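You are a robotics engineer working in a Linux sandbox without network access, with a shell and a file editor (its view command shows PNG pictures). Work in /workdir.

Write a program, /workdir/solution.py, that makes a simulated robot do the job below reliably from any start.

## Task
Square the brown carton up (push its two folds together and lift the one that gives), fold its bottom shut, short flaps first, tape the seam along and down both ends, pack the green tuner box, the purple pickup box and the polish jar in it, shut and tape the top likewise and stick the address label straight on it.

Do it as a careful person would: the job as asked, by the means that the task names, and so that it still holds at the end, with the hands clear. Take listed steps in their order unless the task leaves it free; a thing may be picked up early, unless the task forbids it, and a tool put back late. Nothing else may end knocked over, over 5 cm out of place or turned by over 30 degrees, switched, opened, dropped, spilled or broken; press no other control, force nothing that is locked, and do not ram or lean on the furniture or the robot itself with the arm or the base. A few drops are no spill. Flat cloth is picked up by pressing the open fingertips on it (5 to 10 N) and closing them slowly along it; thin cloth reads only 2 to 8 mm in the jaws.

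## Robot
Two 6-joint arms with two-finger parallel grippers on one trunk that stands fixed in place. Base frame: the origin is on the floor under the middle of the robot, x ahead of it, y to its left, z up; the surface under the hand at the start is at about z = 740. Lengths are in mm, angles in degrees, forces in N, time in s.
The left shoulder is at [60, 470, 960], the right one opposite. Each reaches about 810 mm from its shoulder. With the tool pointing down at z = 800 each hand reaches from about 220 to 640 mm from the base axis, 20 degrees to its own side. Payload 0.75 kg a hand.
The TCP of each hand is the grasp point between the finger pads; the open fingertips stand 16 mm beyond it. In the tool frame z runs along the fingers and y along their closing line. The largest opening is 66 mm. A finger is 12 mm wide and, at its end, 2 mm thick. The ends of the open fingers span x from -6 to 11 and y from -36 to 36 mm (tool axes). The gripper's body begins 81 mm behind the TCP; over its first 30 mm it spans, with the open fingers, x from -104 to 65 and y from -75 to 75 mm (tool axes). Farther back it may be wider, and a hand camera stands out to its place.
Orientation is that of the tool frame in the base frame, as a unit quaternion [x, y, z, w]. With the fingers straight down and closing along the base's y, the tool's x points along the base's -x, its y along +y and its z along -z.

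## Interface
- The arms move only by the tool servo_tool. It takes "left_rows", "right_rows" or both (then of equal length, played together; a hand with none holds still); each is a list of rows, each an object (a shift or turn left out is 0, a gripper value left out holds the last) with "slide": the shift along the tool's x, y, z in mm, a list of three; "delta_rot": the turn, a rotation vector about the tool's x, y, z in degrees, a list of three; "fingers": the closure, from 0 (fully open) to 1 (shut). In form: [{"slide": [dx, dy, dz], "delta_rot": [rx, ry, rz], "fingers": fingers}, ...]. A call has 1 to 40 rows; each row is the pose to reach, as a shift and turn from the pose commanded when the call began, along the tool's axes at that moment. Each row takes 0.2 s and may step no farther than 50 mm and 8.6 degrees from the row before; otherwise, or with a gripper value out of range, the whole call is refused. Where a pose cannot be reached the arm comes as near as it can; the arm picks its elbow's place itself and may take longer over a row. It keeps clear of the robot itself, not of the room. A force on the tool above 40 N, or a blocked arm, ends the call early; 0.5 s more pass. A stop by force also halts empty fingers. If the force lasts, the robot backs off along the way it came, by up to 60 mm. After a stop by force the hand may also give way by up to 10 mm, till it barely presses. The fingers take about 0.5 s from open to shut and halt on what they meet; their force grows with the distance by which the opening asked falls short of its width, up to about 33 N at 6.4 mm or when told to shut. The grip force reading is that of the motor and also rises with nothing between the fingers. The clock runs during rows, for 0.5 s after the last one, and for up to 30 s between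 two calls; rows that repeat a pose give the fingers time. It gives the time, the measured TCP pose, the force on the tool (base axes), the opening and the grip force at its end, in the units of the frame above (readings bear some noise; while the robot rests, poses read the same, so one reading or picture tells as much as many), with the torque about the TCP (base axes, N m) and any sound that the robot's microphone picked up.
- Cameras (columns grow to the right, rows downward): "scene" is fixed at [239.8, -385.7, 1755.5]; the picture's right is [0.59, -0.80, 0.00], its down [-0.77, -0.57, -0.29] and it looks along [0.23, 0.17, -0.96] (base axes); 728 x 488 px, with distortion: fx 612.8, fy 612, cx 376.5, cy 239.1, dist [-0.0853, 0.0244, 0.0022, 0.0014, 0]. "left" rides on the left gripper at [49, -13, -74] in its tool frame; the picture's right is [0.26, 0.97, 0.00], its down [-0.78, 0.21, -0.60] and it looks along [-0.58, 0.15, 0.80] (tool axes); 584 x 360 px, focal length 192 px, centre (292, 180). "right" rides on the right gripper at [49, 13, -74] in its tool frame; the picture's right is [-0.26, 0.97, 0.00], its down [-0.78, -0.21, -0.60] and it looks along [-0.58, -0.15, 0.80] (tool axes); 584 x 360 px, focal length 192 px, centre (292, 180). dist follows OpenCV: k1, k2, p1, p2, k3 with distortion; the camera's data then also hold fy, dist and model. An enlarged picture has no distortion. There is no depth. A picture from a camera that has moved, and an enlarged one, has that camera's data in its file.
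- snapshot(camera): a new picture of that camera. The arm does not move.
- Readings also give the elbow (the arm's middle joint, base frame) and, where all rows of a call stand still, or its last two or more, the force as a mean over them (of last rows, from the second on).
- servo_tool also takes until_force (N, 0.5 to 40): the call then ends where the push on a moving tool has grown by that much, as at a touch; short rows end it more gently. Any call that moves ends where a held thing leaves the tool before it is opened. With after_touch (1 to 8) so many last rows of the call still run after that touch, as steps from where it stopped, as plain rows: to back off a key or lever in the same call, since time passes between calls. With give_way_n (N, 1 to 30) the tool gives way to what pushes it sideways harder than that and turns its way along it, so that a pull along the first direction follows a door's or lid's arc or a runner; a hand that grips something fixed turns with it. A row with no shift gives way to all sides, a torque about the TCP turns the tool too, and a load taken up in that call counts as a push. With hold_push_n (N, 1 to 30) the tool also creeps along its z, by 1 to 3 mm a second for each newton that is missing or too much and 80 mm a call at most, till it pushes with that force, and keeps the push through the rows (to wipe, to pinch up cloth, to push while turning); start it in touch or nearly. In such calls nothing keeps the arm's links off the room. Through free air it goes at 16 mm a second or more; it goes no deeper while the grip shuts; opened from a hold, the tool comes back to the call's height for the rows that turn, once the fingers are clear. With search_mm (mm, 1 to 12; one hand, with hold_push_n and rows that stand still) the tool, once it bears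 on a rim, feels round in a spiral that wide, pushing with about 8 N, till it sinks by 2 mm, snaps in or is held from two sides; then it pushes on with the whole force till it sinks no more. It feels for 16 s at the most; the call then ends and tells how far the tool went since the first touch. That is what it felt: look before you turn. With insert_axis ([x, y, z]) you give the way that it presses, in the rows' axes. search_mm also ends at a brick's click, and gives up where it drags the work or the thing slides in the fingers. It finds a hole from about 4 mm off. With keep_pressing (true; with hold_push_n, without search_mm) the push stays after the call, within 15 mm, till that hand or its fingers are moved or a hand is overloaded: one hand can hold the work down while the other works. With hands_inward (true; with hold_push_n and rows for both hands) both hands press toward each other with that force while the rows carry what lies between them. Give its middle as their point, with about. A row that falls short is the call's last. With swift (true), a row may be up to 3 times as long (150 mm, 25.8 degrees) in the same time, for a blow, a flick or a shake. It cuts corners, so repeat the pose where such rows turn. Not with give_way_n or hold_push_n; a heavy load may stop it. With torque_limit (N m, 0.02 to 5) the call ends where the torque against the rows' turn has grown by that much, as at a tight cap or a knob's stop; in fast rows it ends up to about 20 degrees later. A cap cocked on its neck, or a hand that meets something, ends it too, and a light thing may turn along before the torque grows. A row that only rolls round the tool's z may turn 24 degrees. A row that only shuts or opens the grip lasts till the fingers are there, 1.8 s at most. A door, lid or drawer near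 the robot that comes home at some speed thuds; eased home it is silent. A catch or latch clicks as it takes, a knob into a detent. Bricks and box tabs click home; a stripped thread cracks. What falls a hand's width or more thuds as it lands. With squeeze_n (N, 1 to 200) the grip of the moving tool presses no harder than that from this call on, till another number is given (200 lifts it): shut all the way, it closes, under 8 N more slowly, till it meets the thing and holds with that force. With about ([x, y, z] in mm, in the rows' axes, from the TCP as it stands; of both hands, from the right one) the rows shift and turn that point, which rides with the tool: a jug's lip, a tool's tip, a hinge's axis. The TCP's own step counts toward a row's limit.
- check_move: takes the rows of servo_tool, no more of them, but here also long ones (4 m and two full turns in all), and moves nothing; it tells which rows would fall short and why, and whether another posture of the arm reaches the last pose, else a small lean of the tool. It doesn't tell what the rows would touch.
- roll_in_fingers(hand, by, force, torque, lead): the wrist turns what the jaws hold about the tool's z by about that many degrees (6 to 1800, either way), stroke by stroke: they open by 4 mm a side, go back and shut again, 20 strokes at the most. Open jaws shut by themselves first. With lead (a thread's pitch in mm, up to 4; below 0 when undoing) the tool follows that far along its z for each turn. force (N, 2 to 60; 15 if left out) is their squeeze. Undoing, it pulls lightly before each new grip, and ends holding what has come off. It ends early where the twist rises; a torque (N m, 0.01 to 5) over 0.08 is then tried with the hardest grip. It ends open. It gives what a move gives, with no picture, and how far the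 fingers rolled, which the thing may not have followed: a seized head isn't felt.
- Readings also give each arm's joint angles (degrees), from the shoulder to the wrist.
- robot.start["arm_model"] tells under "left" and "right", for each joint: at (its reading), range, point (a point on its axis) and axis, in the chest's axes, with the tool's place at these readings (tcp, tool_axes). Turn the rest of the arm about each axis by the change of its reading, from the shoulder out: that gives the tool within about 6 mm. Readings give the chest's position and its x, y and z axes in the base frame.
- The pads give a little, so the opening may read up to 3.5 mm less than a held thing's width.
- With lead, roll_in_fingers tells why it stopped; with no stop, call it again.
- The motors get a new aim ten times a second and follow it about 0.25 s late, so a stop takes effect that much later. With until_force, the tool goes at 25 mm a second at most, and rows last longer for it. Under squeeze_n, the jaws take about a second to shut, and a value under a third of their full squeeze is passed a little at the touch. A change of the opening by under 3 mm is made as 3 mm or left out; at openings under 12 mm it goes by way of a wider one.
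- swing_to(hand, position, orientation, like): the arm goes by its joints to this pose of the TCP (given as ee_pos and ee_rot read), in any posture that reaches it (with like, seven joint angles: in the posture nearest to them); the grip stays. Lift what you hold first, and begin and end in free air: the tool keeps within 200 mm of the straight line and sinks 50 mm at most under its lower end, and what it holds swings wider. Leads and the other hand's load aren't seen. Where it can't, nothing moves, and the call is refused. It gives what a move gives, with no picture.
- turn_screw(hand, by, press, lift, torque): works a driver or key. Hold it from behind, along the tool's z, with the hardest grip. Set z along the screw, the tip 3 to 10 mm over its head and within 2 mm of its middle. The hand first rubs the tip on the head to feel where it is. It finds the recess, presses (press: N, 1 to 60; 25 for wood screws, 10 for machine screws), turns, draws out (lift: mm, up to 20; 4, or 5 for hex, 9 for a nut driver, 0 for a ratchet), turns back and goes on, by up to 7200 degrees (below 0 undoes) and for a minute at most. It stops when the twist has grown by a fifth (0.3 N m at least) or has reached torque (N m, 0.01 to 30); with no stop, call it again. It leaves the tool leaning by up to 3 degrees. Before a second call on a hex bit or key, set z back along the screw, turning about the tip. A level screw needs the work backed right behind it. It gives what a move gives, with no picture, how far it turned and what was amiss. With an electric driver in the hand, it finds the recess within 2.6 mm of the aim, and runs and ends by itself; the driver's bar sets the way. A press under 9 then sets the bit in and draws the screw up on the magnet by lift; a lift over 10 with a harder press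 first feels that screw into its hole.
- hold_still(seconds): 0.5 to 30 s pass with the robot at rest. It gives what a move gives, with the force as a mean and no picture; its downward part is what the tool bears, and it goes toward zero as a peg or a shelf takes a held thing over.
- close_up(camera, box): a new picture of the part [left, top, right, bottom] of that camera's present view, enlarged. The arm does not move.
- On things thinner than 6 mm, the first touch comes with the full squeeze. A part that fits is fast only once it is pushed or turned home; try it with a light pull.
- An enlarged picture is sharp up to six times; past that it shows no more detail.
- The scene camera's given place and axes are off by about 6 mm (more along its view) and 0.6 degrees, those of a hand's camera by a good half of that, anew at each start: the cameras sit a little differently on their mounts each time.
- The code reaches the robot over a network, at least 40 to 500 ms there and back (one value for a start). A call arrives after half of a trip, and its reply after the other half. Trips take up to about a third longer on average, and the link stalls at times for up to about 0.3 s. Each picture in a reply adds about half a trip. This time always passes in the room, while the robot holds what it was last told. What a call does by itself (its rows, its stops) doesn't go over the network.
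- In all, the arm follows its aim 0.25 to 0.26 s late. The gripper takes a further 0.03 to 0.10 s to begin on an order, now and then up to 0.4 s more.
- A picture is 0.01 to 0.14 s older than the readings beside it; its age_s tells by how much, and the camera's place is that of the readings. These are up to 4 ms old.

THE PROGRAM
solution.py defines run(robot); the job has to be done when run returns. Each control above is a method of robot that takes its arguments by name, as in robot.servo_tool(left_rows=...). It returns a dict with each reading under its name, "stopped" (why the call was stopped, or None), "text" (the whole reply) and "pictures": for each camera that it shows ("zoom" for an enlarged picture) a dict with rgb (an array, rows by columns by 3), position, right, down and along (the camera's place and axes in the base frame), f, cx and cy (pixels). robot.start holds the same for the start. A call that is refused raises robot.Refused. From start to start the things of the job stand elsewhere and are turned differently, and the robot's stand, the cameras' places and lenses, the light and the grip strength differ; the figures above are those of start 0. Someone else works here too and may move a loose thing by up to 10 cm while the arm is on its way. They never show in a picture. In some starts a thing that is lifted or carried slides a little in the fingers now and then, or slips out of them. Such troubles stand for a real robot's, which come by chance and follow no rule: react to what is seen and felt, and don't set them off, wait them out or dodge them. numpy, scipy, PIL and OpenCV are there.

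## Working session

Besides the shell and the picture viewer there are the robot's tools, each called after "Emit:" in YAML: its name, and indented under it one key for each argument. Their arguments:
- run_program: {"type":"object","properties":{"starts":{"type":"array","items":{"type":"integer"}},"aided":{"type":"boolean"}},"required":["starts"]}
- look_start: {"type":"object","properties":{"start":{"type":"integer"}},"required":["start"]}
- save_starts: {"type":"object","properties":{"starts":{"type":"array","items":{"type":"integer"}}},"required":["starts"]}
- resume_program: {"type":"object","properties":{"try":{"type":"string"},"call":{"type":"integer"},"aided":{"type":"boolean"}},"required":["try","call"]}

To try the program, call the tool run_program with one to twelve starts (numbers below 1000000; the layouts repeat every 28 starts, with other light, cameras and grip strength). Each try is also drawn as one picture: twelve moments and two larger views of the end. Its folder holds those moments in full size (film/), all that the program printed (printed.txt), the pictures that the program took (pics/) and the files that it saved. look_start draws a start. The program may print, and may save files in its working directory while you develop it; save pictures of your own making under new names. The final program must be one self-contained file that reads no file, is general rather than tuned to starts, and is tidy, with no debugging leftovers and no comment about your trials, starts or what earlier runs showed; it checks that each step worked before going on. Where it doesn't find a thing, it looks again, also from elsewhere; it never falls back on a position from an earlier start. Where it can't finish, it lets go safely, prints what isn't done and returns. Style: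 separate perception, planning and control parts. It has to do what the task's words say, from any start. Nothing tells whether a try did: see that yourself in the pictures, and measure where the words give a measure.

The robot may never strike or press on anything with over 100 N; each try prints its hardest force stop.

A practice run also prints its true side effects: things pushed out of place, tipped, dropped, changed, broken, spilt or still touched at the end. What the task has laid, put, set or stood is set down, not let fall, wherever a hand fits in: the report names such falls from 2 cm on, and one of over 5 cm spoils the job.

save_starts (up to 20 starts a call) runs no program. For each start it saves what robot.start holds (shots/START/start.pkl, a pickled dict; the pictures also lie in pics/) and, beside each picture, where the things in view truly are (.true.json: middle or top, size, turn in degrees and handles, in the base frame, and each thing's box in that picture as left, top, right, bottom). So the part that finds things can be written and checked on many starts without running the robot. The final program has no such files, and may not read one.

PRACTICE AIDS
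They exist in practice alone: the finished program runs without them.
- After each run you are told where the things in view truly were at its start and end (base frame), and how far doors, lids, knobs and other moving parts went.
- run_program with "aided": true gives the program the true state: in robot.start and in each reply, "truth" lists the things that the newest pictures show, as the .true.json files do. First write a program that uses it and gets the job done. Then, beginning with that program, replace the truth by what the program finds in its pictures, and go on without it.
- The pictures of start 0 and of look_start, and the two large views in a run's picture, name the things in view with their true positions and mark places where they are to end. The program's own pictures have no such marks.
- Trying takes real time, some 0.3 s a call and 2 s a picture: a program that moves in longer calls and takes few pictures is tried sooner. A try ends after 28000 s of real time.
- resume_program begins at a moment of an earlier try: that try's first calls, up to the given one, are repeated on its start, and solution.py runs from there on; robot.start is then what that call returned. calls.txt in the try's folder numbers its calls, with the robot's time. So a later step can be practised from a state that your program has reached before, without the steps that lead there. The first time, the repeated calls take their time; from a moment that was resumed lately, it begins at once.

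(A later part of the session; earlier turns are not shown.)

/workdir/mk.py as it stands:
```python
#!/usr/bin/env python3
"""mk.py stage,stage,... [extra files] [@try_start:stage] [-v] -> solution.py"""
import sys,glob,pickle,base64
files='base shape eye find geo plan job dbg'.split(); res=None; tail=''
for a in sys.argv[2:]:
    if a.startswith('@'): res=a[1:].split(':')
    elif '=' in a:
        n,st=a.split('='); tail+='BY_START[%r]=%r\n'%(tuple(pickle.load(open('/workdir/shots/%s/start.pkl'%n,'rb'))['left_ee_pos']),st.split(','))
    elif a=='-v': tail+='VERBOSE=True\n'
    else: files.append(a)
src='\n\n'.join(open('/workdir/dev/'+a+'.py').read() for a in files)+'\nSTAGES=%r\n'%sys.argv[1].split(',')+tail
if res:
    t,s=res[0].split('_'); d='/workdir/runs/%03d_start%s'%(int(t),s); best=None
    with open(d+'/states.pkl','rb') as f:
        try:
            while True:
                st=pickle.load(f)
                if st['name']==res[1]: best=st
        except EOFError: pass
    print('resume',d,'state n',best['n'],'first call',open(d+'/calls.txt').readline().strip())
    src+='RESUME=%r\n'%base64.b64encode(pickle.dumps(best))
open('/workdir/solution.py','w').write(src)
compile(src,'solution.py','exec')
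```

View /workdir/tmp/m.jpg

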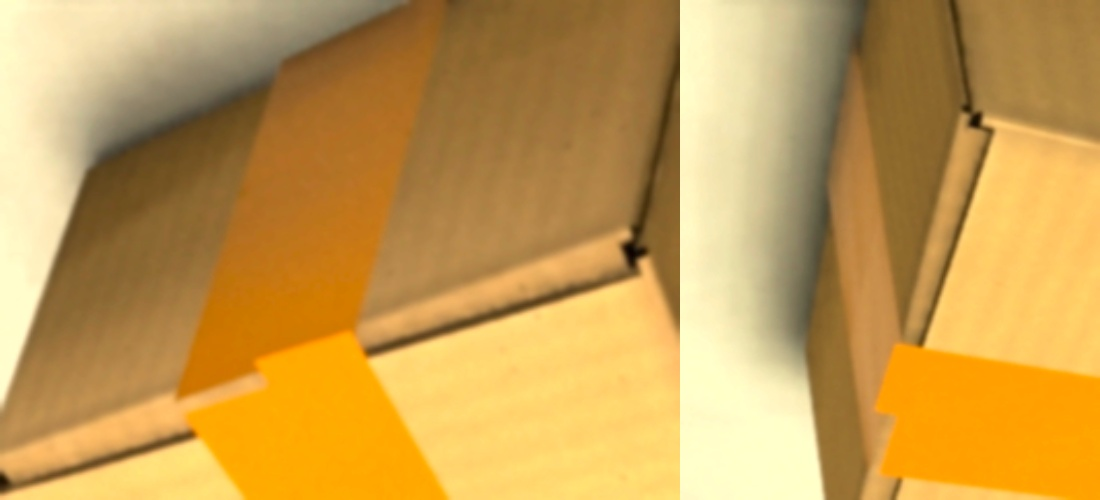

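```bash
cd /workdir; ls; cat all.sh; wc -l dev/*.py; ls runs | tail -5
```

```text
__pycache__
all.sh
dev
dev_ctx9
dry.py
lg.sh
mk.py
mk.sh
pics
runs
shots
sim.sh
solution.py
start0
tmp
#!/bin/bash
./mk.py survey,clear_table,square_up,stand_up,close_flaps,tape,turn_over,move_to_work,pack,close_flaps,tape,label "$@"
   350 dev/base.py
   253 dev/base_old.py
    26 dev/bird.py
    27 dev/camerr.py
   140 dev/dbg.py
     6 dev/dry_more.py
    18 dev/e1.py
     6 dev/e2.py
    11 dev/e3.py
    12 dev/e4.py
    35 dev/e5.py
    18 dev/e6.py
    23 dev/e7.py
    16 dev/e8.py
     6 dev/ed.py
   217 dev/eye.py
   183 dev/find.py
    48 dev/fitcam.py
    27 dev/fitcam2.py
    32 dev/fitj.py
    30 dev/fitj2.py
    85 dev/geo.py
    20 dev/gun0.py
    23 dev/gungeo.py
   693 dev/job.py
    16 dev/lay.py
    19 dev/mont.py
    12 dev/mv.py
   536 dev/plan.py
    10 dev/plat.py
   185 dev/shape.py
   104 dev/sq.py
    49 dev/t1.py
    30 dev/t2.py
    26 dev/t3.py
    13 dev/t4.py
    21 dev/t5.py
    20 dev/t6.py
    13 dev/t7.py
    22 dev/t8.py
    39 dev/t9.py
    13 dev/viewcal.py
     8 dev/x.py
     7 dev/x2.py
  3448 total
070_start32
071_start32
072_start32
073_start32
074_start32
```

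```bash
cd /workdir; cat dev/job.py
```

```text
OVERVIEWS = {'left': [((440, 150), -30, 65, 480), ((430, -230), -75, 48, 600), ((430, -230), -50, 45, 520, -50),
                      ((430, -230), -100, 42, 570, 40), ((430, -230), -75, 45, 520, 150), ((430, -120), -50, 65, 480, -110)],
             'right': [((430, -230), 20, 60, 520), ((430, -230), 75, 45, 520), ((430, -230), -15, 48, 480, -20),
                       ((430, -230), 40, 75, 470, -60), ((430, -230), 50, 52, 470, 140), ((440, -560), -10, 65, 480)]}
REGIONS = {'flat carton': ((430, -140), (200, 220)), 'tape gun': ((480, -570), (220, 260)), 'label feeder': ((570, 110), (220, 230)),
           'leaflet': ((690, -170), (150, 220))}
TRIES = 5
SQUEEZE = 13.0
STORE = ((10, -82), (10, 0), (10, 82))


class Job:
    """The steps of the job, and what is known between them."""

    def __init__(self, robot):
        self.rig = Rig(robot)
        self.sight = Sight(self.rig)
        self.things = dict(things_of_the_job(), carton=Carton())
        self.fixed = [Block(pose((600, 0, 780)), (900, 2400, 100)), Block(pose((760, -150, 880)), (400, 700, 280))]
        self.held = dict.fromkeys(HANDS)
        self.busy, self.on_gun = [], GUN_GRASP

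    @property
    def carton(self):
        return self.things['carton']

    def blocks(self, *without):
        return self.fixed + [b for name, t in self.things.items() if t.values is not None and name not in without for b in t.blocks]

    def travel(self, hand, T, fingers=None, then=(), without=()):
        """Takes a hand round the obstacles to a pose from which it can go on through the poses in then."""
        rig, other = self.rig, HANDS[hand == 'left']
        path = [T] + route(T, then, 60, 15)
        flip = int(min(ease(hand, path, 1), 12) > min(ease(hand, path, 0), 12) + 2)
        qs = postures(hand, T)
        if not qs or margin(qs[flip]) < 0:
            raise Trouble('the %s hand cannot reach' % hand)
        blocks = self.blocks(*without) + arm_blocks(other, rig.arm[other].q)
        rig.drive({hand: way_round(hand, rig.arm[hand].want, qs[flip], blocks, held=self.held[hand])},
                  None if fingers is None else {hand: fingers}, push={hand: np.zeros(3)})
        if not rig.reply['stopped'] and not (rig.arm[hand].in_step and np.linalg.norm(rig.arm[hand].lag) < 14):
            rig.swing(hand, qs[flip])

    def holds(self, hand, width):
        return max(width - 6, 0.8) < self.rig.arm[hand].width < width + 4

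    def rest(self, hand):
        self.travel(hand, pose((290, 430 * SIDE[hand], 1010), level(0, 90)))

    def look_at(self, hand, point, distance=330.0, turn=0.0):
        """A picture of a point, from as steeply above as the arm can."""
        blocks = self.blocks()
        options = [(looking(hand, point, bearing(hand, point) + turn + t, down, d), abs(down - 62) / 60 + abs(t) / 90 + (d - distance) / 400)
                   for t in (0, -20, 20) for down in (75, 62, 50, 40) for d in distance + vec(0, 70, 150, 250)]
        T, _ = best(options, lambda o: o[1] + strain(hand, o[:1]) + shortfall(clearance(o[:1], blocks), 40, 30), 'look')
        self.travel(hand, T)
        return self.sight.view(hand)

    def look_for(self, hand, thing, middle, reach):
        """Looks for a thing from several sides."""
        views = []
        for turn, distance in ((0, 380), (35, 420), (-35, 420), (0, 520)):
            views += [self.look_at(hand, (*middle, thing.z), distance, turn)]
            if locate(views[-1:], thing, middle, reach) or locate(views + [self.sight.view('scene')], thing, middle, reach):
                return
        raise Trouble('the %s is not to be seen' % thing.name)

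    def survey(self):
        """Finds the things, and with them how far the arms' readings are off."""
        views, carton = [], self.things['flat carton']
        for i in range(len(OVERVIEWS['left'])):
            for hand in HANDS:
                point, *way = OVERVIEWS[hand][i]
                self.travel(hand, looking(hand, (*point, TABLE), *way), fingers=float(i not in (0, 5)))
            views += [self.sight.view(camera) for camera in HANDS + ('scene',) * (i in (0, 5))]
        open_views = views[:2] + views[-3:-1]
        carton.values, _ = search(views, carton, *REGIONS[carton.name])
        if self.sight.calibrate([carton], views, open_views, (40, 30, 24, 16, 10, 6, 4)) < 0.6:
            raise Trouble('the flat carton is not to be seen')
        regions = {name: REGIONS.get(name, ((410, 130), (220, 260))) for name in ('tape gun', 'label feeder', *ITEMS)}
        found = [self.things[name] for name, region in regions.items() if locate(views, self.things[name], *region)]
        self.sight.calibrate([carton] + found, views, open_views, (6, 4, 3, 3))
        for name, region in regions.items():
            if self.things[name].values is None:
                self.look_for('right' if name == 'tape gun' else 'left', self.things[name], *region)
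        locate_leaflet(views, self.things['leaflet'], *REGIONS['leaflet'])
        print('leaflet',self.things['leaflet'].values)
        self.fixed = []
        self.things['carton'], carton.values = lying(carton.frame, 2.0), None

    def pick(self, hand, thing, options):
        """Takes up a thing that is to be packed, by one of the options, which begin with a grasp and its cost; gives that option."""
        rig = self.rig
        for _ in range(6):
            blocks = self.blocks(thing.name)
            before = thing.frame
            option = best(options, lambda g: pick_cost(hand, before @ g[0], blocks) + g[1], 'reach the ' + thing.name, 8)
            grasp = option[0]
            self.travel(hand, above(before @ grasp), 0, [before @ grasp])
            if not locate([self.sight.view(hand)], thing, thing.values[:2], 25):
                self.look_for(hand, thing, thing.values[:2], 150)
                continue
            if len(thing.turns) > 1:
                thing.values[2] = heading(before[:, 0]) + wrapped(thing.values[2] - heading(before[:, 0]), 180)
            if gap(before, thing.frame)[0] > 20 or gap(before, thing.frame)[1] > 15:
                continue
            T = thing.frame @ grasp
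            rig.move(hand, above(T, 45), mm=20)
            rig.move(hand, T, mm=12)
            if not rig.reply['stopped'] and rig.arm[hand].lag[2] > -8:
                rig.grip(hand, 1)
                self.held[hand] = apply(inv(grasp), item_points(thing.name))
                rig.move(hand, *way_up(hand, T, self.held[hand], blocks), mm=15)
                if self.holds(hand, ITEMS[thing.name][1]):
                    return option
                rig.move(hand, T, mm=15)
                rig.grip(hand, 0)
                self.held[hand] = None
            rig.move(hand, above(T))
        raise Trouble('the %s could not be taken up' % thing.name)

    def put(self, hand, T, closure=0.0):
        """Sets the held thing down from above and lets go."""
        rig, arm = self.rig, self.rig.arm[hand]
        rig.trim(hand)
        rig.move(hand, shifted(T, 12 * Z), mm=20)
        rig.move(hand, shifted(T, -2 * Z), mm=5)
        arm.load, arm.point, self.held[hand] = [], vec(0, 0, 16), None
        rig.grip(hand, closure)
        arm.bias[:] = 0

    def clear_table(self):
        """Sets the things that are to be packed on the robot's platform, where both hands reach them."""
        rig, waiting = self.rig, list(ITEMS)
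        for spot in STORE:
            room = {name: min(pick_cost('left', self.things[name].frame @ g, self.blocks(name)) + cost for g, cost in grasps_of(name))
                    for name in waiting}
            thing = self.things[min(room, key=room.get)]
            grasp, _ = self.pick('left', thing, grasps_of(thing.name))
            upright = pose(grasp[:3, 3], jaws_level(grasp[:3, :3]))
            turns = [t - heading(grasp[:3, 1]) for t in (90, 270)]
            turn = best(turns, lambda t: pick_cost('left', place(*spot, t, SHELF) @ upright, [POST]), 'reach the platform')
            T = place(*spot, turn, SHELF) @ upright
            self.travel('left', shifted(T, 60 * Z), then=[T], without=[thing.name])
            self.put('left', T)
            rig.move('left', shifted(T, 60 * Z))
            thing.values, thing.z = vec(*spot, turn), SHELF
            waiting.remove(thing.name)

    def watch(self, *hands):
        """Takes hands out of the way, to where they see the carton from their own side."""
        middle, blocks = self.carton.frame[:3, 3], self.blocks()
        for hand in hands:
            options = [(looking(hand, middle, -SIDE[hand] * azimuth, down, distance), abs(azimuth - 80) / 50 + abs(down - 42) / 30 + abs(distance - 500) / 200)
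                       for azimuth in (65, 80, 95) for down in (32, 42, 52) for distance in (440, 500, 560)]
            T, _ = best(options, lambda o: o[1] + strain(hand, o[:1]) + shortfall(clearance(o[:1], blocks), 60, 30), 'watch the carton')
            self.travel(hand, T)

    def see_carton(self, flaps=3.0, others=()):
        """Finds the carton anew, and tells whether it is where it was thought to be; others are what else it may be like."""
        before, free = self.carton, [h for h in HANDS if h not in self.busy]
        for attempt in range(3):
            if attempt == 1:
                self.watch(*free)
            views = [self.look_at(h, before.frame[:3, 3], 450) if attempt == 2 and h in free else self.sight.view(h) for h in HANDS]
            views += [self.sight.view('scene')]
            carton, agreement = fit_carton(views, before, flaps)
            if agreement < 0.7:
                guess = max((search_carton(views, c, 144, 35) for c in (before, *others)), key=lambda c: brown_area(views, c))
                carton, agreement = max([(carton, agreement), fit_carton(views, guess, flaps)], key=lambda pair: pair[1])
            if agreement > 0.55:
                self.things['carton'] = carton
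                shift, turn = gap(carton.frame, before.frame)
                return attempt == 0 and shift < 20 and turn < 10
        raise Trouble('the carton is not to be seen')

    def slide_flat(self):
        """Presses on the flat carton and slides it to where there is room; tells whether it was there already."""
        rig, here = self.rig, self.carton.base
        F = plan_flat(here, self.blocks('carton'))
        print('plan flat',F[:2,3],'%.0f'%heading(F[:,0]))
        if F is here:
            return True
        grasps = [pose((0, -85, 26), level(a, 90)) for a in range(0, 360, 30)]
        grasp = best(grasps, lambda g: strain('right', [above(here @ g), here @ g, F @ g]), 'slide the carton')
        self.watch('left')
        self.travel('right', above(here @ grasp), 0, [here @ grasp])
        if self.see_carton():
            rig.move('right', shifted(here @ grasp, 10 * Z), mm=20)
            rig.touch('right', -Z, 24, 3)
            height = rig.goal('right')[2, 3] - (here @ grasp)[2, 3]
            rig.move('right', shifted(here @ grasp, height * Z), push=-3 * Z)
            rig.move('right', shifted(F @ grasp, height * Z), mm=8, deg=2)
            rig.move('right', shifted(F @ grasp, height * Z), push=-3 * Z + 2.5 * unit((F - here)[:3, 3] + 1e-6))
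            rig.move('right', shifted(F @ grasp, 20 * Z), above(F @ grasp), push=0 * Z)
            self.carton.values[:3] = lying(F, 0).values[:3]
            self.watch('right')
            return self.see_carton()
        return False

    def lift_fold(self, force):
        """Pushes the lying carton's folds together, lifts the right one, and bends the corners past square so that they stay."""
        rig, corner = self.rig, self.carton.values[3]
        corner = corner if corner > 7 else 2.0
        ways = squarings(self.carton.base, self.blocks('carton'))
        way, slide = best(ways, ways.get, 'square the carton', 12)
        print('plan',way,slide,'%.1f'%ways[way,slide])
        stop = stop_pose(self.carton.base, *way)
        self.travel('left', shifted(stop, 60 * Z), 1, [stop])
        self.travel('right', notch_pose(self.carton.base, corner, -24, 70), 0)
        if not self.see_carton():
            return
        F, rise = self.carton.base, 0.0
        rig.both(shifted(stop_pose(F, *way), 12 * Z), notch_pose(F, corner, -24, 6), mm=15)
        if not rig.touch('left', -Z, 30, 6):
            raise Trouble('the left hand does not find the table')
        if corner < 7:
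            rig.touch('right', -Z, 30, 2.5, 2)
            rise = np.clip(rig.at('right')[2, 3] - notch_pose(F, corner)[2, 3] + 8, -6, 6)
        rig.move('right', notch_pose(F, corner, -24, rise))
        rig.move('right', notch_pose(F, corner, -8, rise), mm=6)
        if rig.touch('right', F[:3, 1], 56, 4):
            F = F @ pose((0, (rig.at('right') - notch_pose(F, corner))[:3, 3] @ F[:3, 1], 0))
            print('   rise %.1f shift %.1f'%(rise,(F-self.carton.base)[:3,3]@F[:3,1]))

            def lift(*angles):
                return [notch_pose(F, a, np.interp(a, (4, 8, 11, 20, 90), (8, 17, 17, 8, 4)), rise + np.interp(a, (60, 90), (0, -3)))
                        for a in np.arange(*angles)]

            squeeze = np.outer(np.interp(np.arange(30), (0, 5, 12, 29), (0, force, force, 0)), F[:3, 1])
            rig.play({'right': lift(corner + 1, corner + 30.5, 1.0), 'left': [rig.goal('left')]}, push={'right': squeeze, 'left': -squeeze}); show('lifted'); truth()
            if rig.arm['right'].lag @ F[:3, 1] > 13.5 and corner < 7:
                rig.play({'right': lift(corner + 30, corner, -2.0)})
            elif not rig.play({'right': lift(min(corner + 32, 90), 91, 2.0)})['stopped']:
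                show('90','right'); truth()
                self.bend_corners(F, slide, rise - 3)
        rig.move('right', shifted(rig.goal('right'), 70 * Z - 20 * F[:3, 1]), mm=15)
        rig.move('left', shifted(rig.goal('left'), 30 * Z + 10 * F[:3, 1]))

    def bend_corners(self, F, slide, rise):
        """Goes on from the lifted fold, past square and back."""
        rig = self.rig
        rig.move('left', shifted(rig.at('left'), 3 * Z))
        if slide:
            rig.both(*(shifted(rig.goal(h), -slide * F[:3, 1]) for h in HANDS), mm=8)
            F = F @ pose((0, -slide, 0))
        rig.move('left', shifted(rig.goal('left'), 12 * F[:3, 1] + 20 * Z), mm=15)
        self.things['carton'] = lying(F, 90.0)
        self.watch('left'); truth('slid')
        rig.play({'right': [notch_pose(F, a, 4, rise) for a in np.linspace(90, OVERBENT, 16)]}); show('over','right'); truth()
        rig.play({'right': [notch_pose(F, a, 4, rise + 5) for a in np.linspace(OVERBENT, 84, 14)]})

    def square_up(self):
        for attempt in range(TRIES + 2):
            if self.carton.values[3] < 12 and not self.slide_flat():
                continue
            self.lift_fold(min(3 + 3 * attempt, 12))
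            self.watch('right', 'left')
            self.see_carton(others=[lying(self.carton.base, a) for a in (2, 25, 50, 70, 90)])
            if self.carton.values[3] > 70:
                return
        raise Trouble('the carton would not open')
< truncated lines 263-431 >
..., 19)

    def close_flaps(self):
        """Folds the short flaps and then the long ones; the left hand stays on the seam."""
        rig, blocks = self.rig, self.blocks('carton')
        if self.carton.z == Carton.TOP_UP:
            self.watch('left')
            self.spread('right', 'front', self.take_front())
            self.leave_flap('right')
        spot = plan_work(self.carton.z, blocks, self.carton.values[:2])
        there = standing(spot, self.carton.z)
        back, pin = best(BACK_GRASPS, lambda g: back_flap_cost(there, g, blocks), 'fold the back flap', 12), plan_pin(there, blocks)
        hold, way = best(HOLDS, lambda g: front_flap_cost(there, g, blocks), 'fold the front flap', 12), plan_high_pinch(there, pin, blocks)
        pinning = pin_path(there, pin)
        print('plan',back,pin,way,hold)
        grasp = self.take_short('right', spot, arm_blocks('left', posture('left', back_flap_path(there, back)[0]))[2:])
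        self.slide_standing(spot, grasp); truth('slid')
        self.pull_square(there, back)
        self.spread('left', 'back', back)
        self.fold_right(grasp)
        self.take_front()
        self.leave_flap('left')
        self.fold_left(back)
        self.leave_flap('right')
        self.travel('right', shifted(pinning[0], 25 * Z), 1, pinning)
        self.busy += HANDS
        rig.move('right', *pinning[:2], mm=15, push=0 * Z)
        self.press_down('right', pinning[2], 7, 20); truth()
        self.fold_back(back, pinning, way)
        self.carton.values[[4, 6, 7]] = 90
        self.fold_front(hold)
        self.carton.values[4:] = 90
        rig.move('right', shifted(rig.goal('right'), 70 * Z), push=0 * Z, mm=20); show('hold','left')
        self.busy.remove('right')

    def take_gun(self):
        rig, gun = self.rig, self.things['tape gun']
        for _ in range(TRIES):
            before = gun.frame
            T = plan_gun(before, GUN_GRASP)
            self.travel('right', shifted(T, 110 * Z), 0.2, [T])
            if not locate([self.sight.view('right')], gun, gun.values[:2], 30):
                self.look_for('right', gun, gun.values[:2], 160)
            if gap(before, gun.frame)[0] > 20 or gap(before, gun.frame)[1] > 10:
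                continue
            T = gun.frame @ inv(before) @ T
            rig.move('right', shifted(T, 50 * Z), mm=15)
            rig.move('right', T, mm=10)
            rig.grip('right', 1)
            arm, self.on_gun = rig.arm['right'], GUN_GRASP
            arm.load, arm.point = [(3, apply(inv(GUN_GRASP), (-15, -8, 0)), 3 * Z)], apply(inv(GUN_GRASP), ROLLER)
            self.held['right'] = apply(inv(GUN_GRASP), GUN)
            rig.move('right', shifted(T, 110 * Z), mm=10); show('gun','right'); print('   gun err',err(gun)); truth(); print('   ',TRUTH.get('red tape gun'))
            if self.holds('right', 22):
                return
            self.put('right', T)
        raise Trouble('the tape gun could not be taken up')

    def return_gun(self):
        T = plan_gun(self.things['tape gun'].frame, self.on_gun)
        self.travel('right', shifted(T, 90 * Z), then=[T], without=['tape gun'])
        self.put('right', T, 0.2)
        self.rig.move('right', shifted(T, 100 * Z), mm=12)

    def see_gun(self, U):
        """Shows the gun to the scene camera beside the carton's right end, to learn how it lies in the fingers."""
        rig = self.rig
        for row in GUN_SHOWN:
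            rig.move('right', gun_pose(U, *row, self.on_gun), mm=15)
            view = self.sight.view('scene'); keep('gun',[view,self.sight.view('left')],rig.at('right'),self.on_gun,self.carton.values,self.carton.z,TRUTH.get('red tape gun'))
            view.hide(self.carton.solids, 3)
            grasp, agreement = fit_gun([view], rig.at('right'), self.on_gun)
            if agreement > 0.45:
                self.on_gun = grasp
                return
        raise Trouble('the tape gun is not to be seen in the hand')

    def heard(self, sound):
        return bool(re.search(r'heard:.*\b' + sound, self.rig.reply['text']))

    def roll(self, U, rows, step=6.0):
        """Takes the roller from the first of some rows through the others."""
        rows = np.array(rows, float)
        counts = np.ceil(np.max(np.abs(np.diff(rows, axis=0)) / (step, step, 4, 3, 3), axis=1)).astype(int).clip(1)
        rows = np.vstack([np.linspace(a, b, n + 1)[1:] for a, b, n in zip(rows, rows[1:], counts)])
        self.rig.play({'right': gun_path(U, rows, self.on_gun)}, push={'right': [U[:3, :3] @ vec(r[3], 0, r[4]) for r in rows]}, loose=True)
        show_gun(U)

    def roller(self, U):
        return apply(inv(U) @ self.rig.at('right') @ inv(self.on_gun), ROLLER)

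    def feel_wall(self, U, row):
        """Presses the roller on an end wall; gives the seam's frame, set right by where that wall is met."""
        for _ in range(TRIES):
            off = self.roller(U)[0] - row[0]
            if abs(off) < 3:
                break
            U = shifted(U, off * U[:3, 0])
            self.roll(U, [row, row])
        return U

    def start_tape(self, U):
        """Presses the tape's end on the right end wall and rolls up that wall; gives the seam's frame as it was felt."""
        rig = self.rig
        for _ in range(TRIES):
            rig.move('right', *gun_path(U, TAPE_START, self.on_gun), mm=15, push=0 * Z)
            rig.trim('right')
            self.roll(U, TAPE_START[-1:] + [(*TAPE_UP[0][:3], 0, 0), TAPE_UP[0]], 4)
            U = self.feel_wall(U, TAPE_UP[0])
            self.roll(U, TAPE_UP, 4)
            if self.heard('rip'):
                return U
            rig.move('right', shifted(rig.goal('right'), -25 * U[:3, 0]), mm=10, push=0 * Z)
        raise Trouble('the tape would not catch')

    def end_tape(self, U):
        """Rolls on till the roller sinks over the left end's edge, goes down that wall and cuts the tape."""
        x, *rest = TAPE_ALONG[-1]
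        top = self.roller(U)[2]
        while self.roller(U)[2] > top - 5:
            top, x = max(top, self.roller(U)[2]), x + 5
            if x > 185:
                raise Trouble('the roller does not find the end of the carton')
            self.roll(U, [(x, *rest)] * 2)
        U = shifted(U, (self.roller(U)[0] - TAPE_DOWN[0][0]) * U[:3, 0]); print('   edge',I((U-self.carton.seam)[:3,3]@U[:3,:3]))
        self.roll(U, [(TAPE_DOWN[0][0], *rest)] + TAPE_DOWN[:3], 4)
        U = self.feel_wall(U, TAPE_DOWN[2]); print('   wall',I((U-self.carton.seam)[:3,3]@U[:3,:3]))
        self.roll(U, TAPE_DOWN[2:], 4); zoom(apply(U,(130,0,0)),130)
        for rows in zip(TAPE_DOWN[-1:] + TAPE_CUT, TAPE_CUT):
            self.roll(U, rows)
            if self.heard('snap'):
                break

    def tape(self):
        """Tapes the seam, which the left hand holds shut, from the right end wall to the left one."""
        rig = self.rig
        self.watch('right')
        self.see_carton()
        U = self.carton.seam
        point, way = plan_steadying(self.carton, self.blocks('carton'))
        print('plan',point,way)
        self.take_gun()
        path = gun_path(U, TAPE_START + TAPE_OVER + TAPE_ALONG)
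        self.travel('right', gun_pose(U, *GUN_SHOWN[0]), then=path, without=['tape gun'])
        self.see_gun(U)
        U = self.start_tape(U); print('   felt',I((U-self.carton.seam)[:3,3]@U[:3,:3]))
        self.roll(U, TAPE_UP[-1:] + TAPE_OVER); truth()
        rig.move('left', shifted(rig.goal('left'), 20 * Z + 25 * U[:3, 0]), push=0 * Z, mm=15)
        rig.move('left', reaching(U, np.add(point, (20, -10, 25)), way), reaching(U, np.add(point, (0, 0, 6)), way), fingers=1)
        rig.move('left', reaching(U, np.add(point, (0, 0, -2)), way), mm=2, push=-16 * Z); show('steady','left')
        self.roll(U, TAPE_OVER[-1:] + TAPE_ALONG, 7); truth()
        self.end_tape(U)
        truth()
        rig.move('right', shifted(rig.goal('right'), 25 * U[:3, 0] + 10 * Z), push=0 * Z, mm=8)
        rig.move('right', shifted(rig.goal('right'), 130 * Z + 30 * U[:3, 1]), mm=20)
        rig.arm['right'].bias[:] = 0
        self.busy.remove('left')
        rig.move('left', shifted(rig.goal('left'), 50 * Z), push=0 * Z)
        self.return_gun()
        self.watch(*HANDS); zoom(apply(U,(125,0,-20)),90,'left'); zoom(apply(U,(-125,0,-20)),90,'right'); zoom(U[:3,3],130); keep('tape',[self.sight.view(c) for c in HANDS+('scene',)],self.carton.values,self.carton.z)

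    def turn_over(self):
        """Takes the carton between both hands, rolls it over and sets it down on its bottom."""
        rig = self.rig
        for _ in range(TRIES):
            spot, rows, grasps = plan_turning(self.carton, self.blocks('carton'))
            print('plan',spot,grasps)
            for hand in HANDS:
                path = carrying_path(rows, hand, *grasps[hand])
                self.travel(hand, path[0], 0, path[1:])
            if self.see_carton(1.0):
                break
        start = self.carton.frame @ pose(R=rot(X, 180)) @ BALANCE
        rows = [(blend(start, rows[0][0], min(1, i / 20)) @ inv(rows[0][0]) @ M, a, b) for i, (M, a, b) in enumerate(rows)]
        paths = {h: carrying_path(rows, h, *grasps[h])[1:-1] for h in HANDS}
        inward = {h: np.array([-SIDE[h] * M[:3, 0] for M, _, _ in rows]) for h in HANDS}
        rig.both(*(shifted(paths[h][0], -16 * inward[h][0]) for h in HANDS), mm=15)
        rig.both(*(paths[h][0] for h in HANDS), mm=4)
        rig.play({h: paths[h][:1] * 4 for h in HANDS}, push={h: SQUEEZE * inward[h][0] for h in HANDS}); show('held'); truth()
        for a, b in ((1, 21), (21, 29), (29, 61), (61, 73)):
            rig.play({h: paths[h][a:b] for h in HANDS}, push={h: SQUEEZE * inward[h][a:b] for h in HANDS}, loose=True); held_at(b)
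        for height in (22, 14, 7, 1, -4):
            rig.both(*(shifted(paths[h][-1], height * Z) for h in HANDS), mm=4, loose=True); held_at(height)
            if sum(rig.arm[h].lag[2] for h in HANDS) < -12:
                break
        ends = {h: shifted(rig.goal(h), -rig.arm[h].lag[2] * Z) for h in HANDS}
        rig.both(*(shifted(ends[h], -12 * inward[h][-1]) for h in HANDS), mm=3, push=dict.fromkeys(HANDS, 0 * Z), loose=True)
        rig.both(*(shifted(ends[h], -20 * inward[h][-1] + 45 * Z) for h in HANDS), mm=15)
        self.things['carton'] = standing(spot, Carton.TOP_UP)
        self.watch(*HANDS)
        self.see_carton()

    def pack(self):
        """Takes the things from the platform and sets them in the carton."""
        rig, inside = self.rig, []
        for name in PACKING:
            thing = self.things[name]
            self.watch('left')
            grasp, cost, turn = self.pick('right', thing, packings('right', self.carton, name, wall_blocks(self.carton) + inside))
            print('plan pack',name[:5],I(grasp[:3,3]),I(100*grasp[:3,2]),'%.1f'%cost)
            thing.values = None
            for _ in range(TRIES):
                path = packing_path(packed_frame(self.carton, name, turn) @ grasp)
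                self.travel('right', path[0], then=path)
                if self.see_carton():
                    break
            F = packed_frame(self.carton, name, turn)
            path = packing_path(F @ grasp)
            rig.trim('right')
            rig.move('right', *path[:-1], mm=15)
            self.put('right', path[-1]); show('put','right')
            rig.move('right', path[0], mm=20)
            inside.append(standing_block(F, ITEMS[name])); rig.robot.snapshot(camera='right'); print('   in', I(F[:3,3]), TRUTH.get(name,{}).get('centre'))

    def take_label(self):
        """Pinches the label where it stands out from the feeder and peels it off; gives the pinch and how to lay the label."""
        rig, feeder = self.rig, self.things['label feeder']
        for _ in range(TRIES):
            middle = apply(feeder.frame, ON_FEEDER[:3, 3])
            if not locate([self.look_at('left', middle, 240)], feeder, feeder.values[:2], 30):
                self.look_for('left', feeder, feeder.values[:2], 160)
            pinch, slope, *laying = plan_label(feeder, self.carton, self.blocks('label feeder', 'carton'))
            print('plan label',pinch,slope,laying,err(feeder))
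            path = peeling_path(feeder.frame @ ON_FEEDER, pinch, slope)
            self.travel('left', path[0], 0.55, path)
            rig.move('left', path[1], mm=15)
            rig.trim('left')
            rig.move('left', path[2], mm=6); zoom(middle,70); zoom(middle,70,'right')
            rig.grip('left', 1); show('pinched','left')
            rig.move('left', *path[3:5], mm=3, loose=True); show('peeled','left'); zoom(middle,70); zoom(middle,70,'right')
            rig.move('left', path[5], mm=10, loose=True); show('up','left'); print('   ',TRUTH.get('address label'))
            self.held['left'] = lattice((-55, 65), (0,), (16, 75))
            return pinch, *laying

    def dab(self, F, way, points):
        """The right hand's fingertips press on a label at points that are each given by x and the jaws' opening."""
        steps = [(x, opening, z, force) for x, opening in points for z, force in ((9, 0), (9, 0), (4, 0), (0, 3), (-1, 8), (-1, 8), (-1, 8), (9, 0))]
        self.rig.play({'right': [reaching(F, (x, 0, z), way) for x, _, z, _ in steps]}, {'right': [1 - s[1] / 66 for s in steps]},
                      push={'right': [-s[3] * Z for s in steps]}, loose=True)

    def label(self):
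        """Lays the label on the carton's top, across the seam's direction, and presses it on."""
        rig = self.rig
        self.watch('right')
        pinch, slope, shift = self.take_label()
        F = label_place(self.carton, shift)
        path = laying_path(F, pinch, slope)
        way = plan_dabbing(F, path[4])
        self.travel('left', path[0], then=path)
        self.travel('right', reaching(F, (50, 0, 110), way), 0)
        rig.move('left', path[1], mm=12)
        rig.trim('left'); rig.move('left', path[1]); zoom(F[:3,3],70); zoom(F[:3,3],70,'right'); print('   ',TRUTH.get('address label'))
        rig.move('left', *path[2:5], mm=2.5, loose=True); show('laid','left'); zoom(F[:3,3],70,'right')
        rig.move('right', reaching(F, (14, 0, 20), way), mm=15)
        self.dab(F, way, [(14, 58), (14, 30), (14, 0)])
        rig.move('right', reaching(F, (8, 0, 4), way), reaching(F, (8, 0, -1), way), mm=3, push=-8 * Z)
        rig.move('left', shifted(path[4], 5 * Z), fingers=0.82, loose=True)
        rig.move('left', path[5], mm=3, loose=True); show('left off'); zoom(F[:3,3],70)
        rig.move('left', path[6], mm=15, loose=True)
        self.held['left'], rig.arm['left'].bias[:] = None, 0
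        rig.move('right', reaching(F, (8, 0, 9), way), push=0 * Z)
        self.dab(F, way, [(0, 0), (0, 30), (0, 58), (-14, 58), (-14, 30), (-14, 0)])
        rig.move('right', reaching(F, (12, 0, 90), way), fingers=0, loose=True); zoom(F[:3,3],70); zoom(F[:3,3],70,'right'); print('   ',I(F[:3,3]),'%.0f'%heading(F[:,0]),TRUTH.get('address label'))
```

```bash
cd /workdir; sed -n 260,435p dev/job.py
```

```text
            if self.carton.values[3] > 70:
                return
        raise Trouble('the carton would not open')

    def stand_up(self):
        """Takes the squared carton by a short flap and stands it up, its bottom on top."""
        rig = self.rig
        for _ in range(TRIES):
            hand, (spot, grasp) = 'right', plan_tipping(self.carton.base, self.blocks('carton'))
            W = place(*spot)
            print('plan',spot,grasp)
            path = tipping_path(self.carton.base, W, grasp)
            self.travel(hand, shifted(path[0], 90 * Z), 0.3, path)
            if not self.see_carton():
                continue
            F, corner = self.carton.base, self.carton.values[3]
            lean = -(grasp[1] + 88.5) / np.tan(np.radians(corner)) * F[:3, 1]
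            rig.move(hand, *(shifted(tipping_pose(F, W, 0, grasp, back), lean) for back in (42, 0)), mm=12)
            rig.grip(hand, 1)
            if self.holds(hand, CARD):
                rig.move(hand, tipping_pose(F, W, 0, grasp), mm=6)
                rig.play({hand: [tipping_pose(F, W, a, grasp) for a in np.arange(2.5, 91, 2.5)]}); show('up',hand)
                self.things['carton'] = Carton((*spot[:2], spot[2] + 6, 82, 0, 0, 0, 0), Carton.BOTTOM_UP)
            rig.grip(hand, 0.3)
            rig.move(hand, *(path[:1] if self.carton.z == Carton.LYING else path[-2:]), mm=12)
            self.watch(hand)
            self.see_carton(others=[lying(blend(F, W, k), 80) for k in (0, 1)])
            if self.carton.z == Carton.BOTTOM_UP:
                return
        raise Trouble('the carton could not be stood up')

    def take_flap(self, hand, side, plan, start=FROM_ABOVE):
        """A hand comes from start and pinches an upright flap; plan gives the grasp and poses that are to follow. Gives the grasp."""
        rig = self.rig

        def on_it(away):
            H, angle = self.carton.hinge(side), self.carton.values[4 + SIDES.index(side)]
            return shifted(flap_pose(H, grasp, angle, angle), H[:3, :3] @ rot(X, -angle) @ (away * start))

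        for _ in range(TRIES):
            grasp, then = plan()
            self.travel(hand, on_it(1), 0.3, then)
            if not self.see_carton():
                continue
            rig.move(hand, on_it(0.7), on_it(0), mm=12)
            rig.grip(hand, 1)
            if self.holds(hand, CARD):
                self.busy.append(hand)
                return grasp
            rig.grip(hand, 0.3)
            rig.move(hand, on_it(1))
        raise Trouble('the %s flap could not be taken' % side)

    def leave_flap(self, hand):
        self.rig.grip(hand, 0.3, push={hand: 0 * Z})
        self.rig.move(hand, shifted(self.rig.goal(hand), 75 * Z))
        self.busy.remove(hand)

    def take_short(self, side, spot=None, blocks=()):
        """The right hand takes a short flap, in such a way that it can fold it there or at the given spot; gives the grasp."""
        def plan():
            there, H = standing(spot, self.carton.z) if spot else self.carton, self.carton.hinge(side)
            grasp = best(SHORT_GRASPS, lambda g: short_fold_cost(there, side, g, self.blocks('carton') + list(blocks))
                         + strain('right', [flap_pose(H, g, 0, 0, height=135)]), 'fold a short flap', 8)
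            return grasp, [flap_pose(there.hinge(side), grasp, a, a) for a in (0, 48)]

        self.watch('left')
        return self.take_flap('right', side, plan)

    def slide_standing(self, spot, grasp):
        """Slides the carton by its right flap."""
        H = standing(spot, self.carton.z).hinge('right')
        self.rig.move('right', flap_pose(self.carton.hinge('right'), grasp, 0, 0), flap_pose(H, grasp, 0, 0), mm=6, deg=2)
        B = H @ inv(self.carton.hinge('right')) @ self.carton.base
        self.carton.values[:3] = *B[:2, 3], heading(B[:, 0])

    def spread(self, hand, side, grasp):
        """Bends a pinched long flap outward."""
        self.turn_flap(hand, self.carton.hinge(side), grasp, SPREADING)
        self.carton.values[4 + SIDES.index(side)] = 0; truth('spread')

    def take_front(self):
        def plan():
            grasp = plan_front_pinch(self.carton, self.blocks('carton'))
            return grasp, [flap_pose(self.carton.hinge('front'), grasp, *row) for row in SPREADING[::2]]

        return self.take_flap('right', 'front', plan)

    def pull_square(self, there, grasp):
        """The left hand takes the back flap and, against the right one, pulls the corners square."""
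        path = back_flap_path(there, grasp)
        self.take_flap('left', 'back', lambda: (grasp, path))
        pull = 3 * there.frame[:3, 0] * (there.z == Carton.BOTTOM_UP)
        self.rig.both(path[0], self.rig.goal('right'), mm=5, deg=2, push={'left': pull, 'right': -pull}, loose=True)
        self.carton.values[:4] = there.values[:4]; show('square'); truth()

    def move_to_work(self):
        for _ in range(TRIES):
            spot = plan_work(self.carton.z, self.blocks('carton'), self.carton.values[:2])
            shift, turn = gap(self.carton.base, place(*spot))
            if shift < 10 and turn < 4:
                return
            self.slide_standing(spot, self.take_short('right', spot))
            self.leave_flap('right')
            if self.see_carton():
                return

    def turn_flap(self, hand, H, grasp, rows, **options):
        """Takes a hand on a flap through rows of flap angle, hand's turn, opening and height; with no opening it pinches."""
        return self.rig.play({hand: [flap_pose(H, grasp, *row) for row in rows]},
                             {hand: [1.0 if row[2] <= CARD else 1 - row[2] / 66 for row in rows]}, loose=True, **options)

    def fold_right(self, grasp):
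        """Bends the pinched right flap in, and pushes it on so far that it stays bent."""
        H = self.carton.hinge('right')
        self.turn_flap('right', H, grasp, [(a, a, CARD, 62) for a in np.linspace(0, 48, 9)] + fold_stages(48, SHORT_FOLD), push={'right': 0 * Z})
        show('short','right'); truth()
        self.rig.move('right', *(shifted(flap_pose(H, grasp, 90, 0, 56, 58), z * Z) for z in (0, 115)), mm=20)
        self.busy.remove('right')
        self.carton.values[6] = 50

    def press_down(self, hand, T, force, most):
        """Takes a hand down to a pose against the flaps' spring, pushing as hard as it takes."""
        rig, arm = self.rig, self.rig.arm[hand]
        rig.move(hand, T, mm=7, push=-force * Z, loose=True)
        while arm.lag[2] < -3.5 and force < most:
            force = min(force + 1 - arm.lag[2] / 5, most)
            rig.move(hand, T, push=-force * Z, loose=True)
        show('press %.0f'%force,hand)

    def fold_left(self, grasp):
        """The left hand's inner finger bends the left flap in by its top, then pushes it down near its hinge."""
        rig = self.rig
        self.travel('left', shifted(left_push(self.carton.hinge('back'), grasp, -20, 62, 66), 50 * Z), 0, back_flap_path(self.carton, grasp)[1:])
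        self.see_carton()
        H, self.carton.values[4] = self.carton.hinge('back'), 100
        for radius, opening, angles in ((62, 66, np.arange(-20, 66, 5.0)), (39, 40, np.arange(15, 101, 5.0))):
            rig.move('left', left_push(H, grasp, angles[0], 62, 66), mm=15, push=0 * Z)
            rig.move('left', left_push(H, grasp, angles[0], radius, opening), mm=10, fingers=1 - opening / 66)
            forces = [H[:3, :3] @ ry(-a) @ X * -0.7 * crease_torque(a, WIDTH) / radius for a in angles]
            rig.play({'left': [left_push(H, grasp, a, radius, opening) for a in angles]}, push={'left': forces}); show('pushed','left'); truth()
        self.press_down('left', left_push(H, grasp, 100), 7.5, 19); truth('low')

    def fold_back(self, low, pin, high):
        """The left hand bends the back flap over the short ones; the right one takes it over from there and presses it flat."""
        rig, H = self.rig, self.carton.hinge('back')
        rig.play({'left': [lever_pose(H, low, turn) for turn in (0, 0, *np.linspace(0, LEVERED, 5))]}, {'left': 1 - 22 / 66}, loose=True); show('24','left'); truth()
        rig.play({'left': [low_pinch(H, low, a) for a in (LEVERED, LEVERED, *np.linspace(LEVERED, PINCH_FOLD, 7))]}, {'left': 1},
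                 push={'left': -4 * Z}, loose=True); show('56','left'); truth()
        T = high_pinch(H, high, 50, 50)
        rig.move('right', pin[1], shifted(pin[1], 30 * Z - 45 * H[:3, 0]), mm=20, push=0 * Z); truth('unpinned')
        rig.move('right', T @ pose((0, 0, -55)), fingers=0.35)
        rig.move('right', T, mm=12)
        rig.grip('right', 1); show('taken'); truth()
        rows = [(10, 0), (18, 0), (26, 0)] + [(26, back) for back in (5, 10, 17, 25, 35, 47, 60)]
        rig.play({'left': [low_pinch(H, low, PINCH_FOLD - 3, *row) for row in rows], 'right': [high_pinch(H, high, 54, 54)]},
                 {'left': [1 - row[0] / 66 for row in rows]}, push={'left': np.zeros((len(rows), 3)), 'right': -3 * Z}, loose=True); show('handed'); truth()
        for rows in (FLATTENING + TILTING, SHUTTING):
            self.flatten('right', H, high, rows, 13)
        rig.move('left', shifted(rig.goal('left'), 20 * H[:3, 0] + 60 * Z))
        self.busy.remove('left')

    def flatten(self, hand, H, grasp, rows, force):
        """Takes a hand on a long flap through rows of the flap's angle, the hand's turn and the opening, and presses."""
        self.rig.play({hand: [high_pinch(H, grasp, *row) for row in rows]}, {hand: [1 - row[2] / 66 * (row[2] > CARD) for row in rows]},
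                      push={hand: [np.interp(row[0], (0, 56, 66, 91), (0, 3, 9, 13)) * -Z for row in rows]}, loose=True); show('flat',hand); truth()
        self.press_down(hand, self.rig.goal(hand), force, force + 3)

    def fold_front(self, grasp):
        """The left hand folds the front flap, and ends with a fingertip on either long flap."""
        self.take_flap('left', 'front', lambda: (grasp[:3], front_flap_path(self.carton, grasp)), FROM_THE_END)
        self.flatten('left', self.carton.hinge('front'), grasp, [(a, a, CARD) for a in range(0, 56, 6)] + FLATTENING + STRADDLING, 19)

    def close_flaps(self):
        """Folds the short flaps and then the long ones; the left hand stays on the seam."""
        rig, blocks = self.rig, self.blocks('carton')
```

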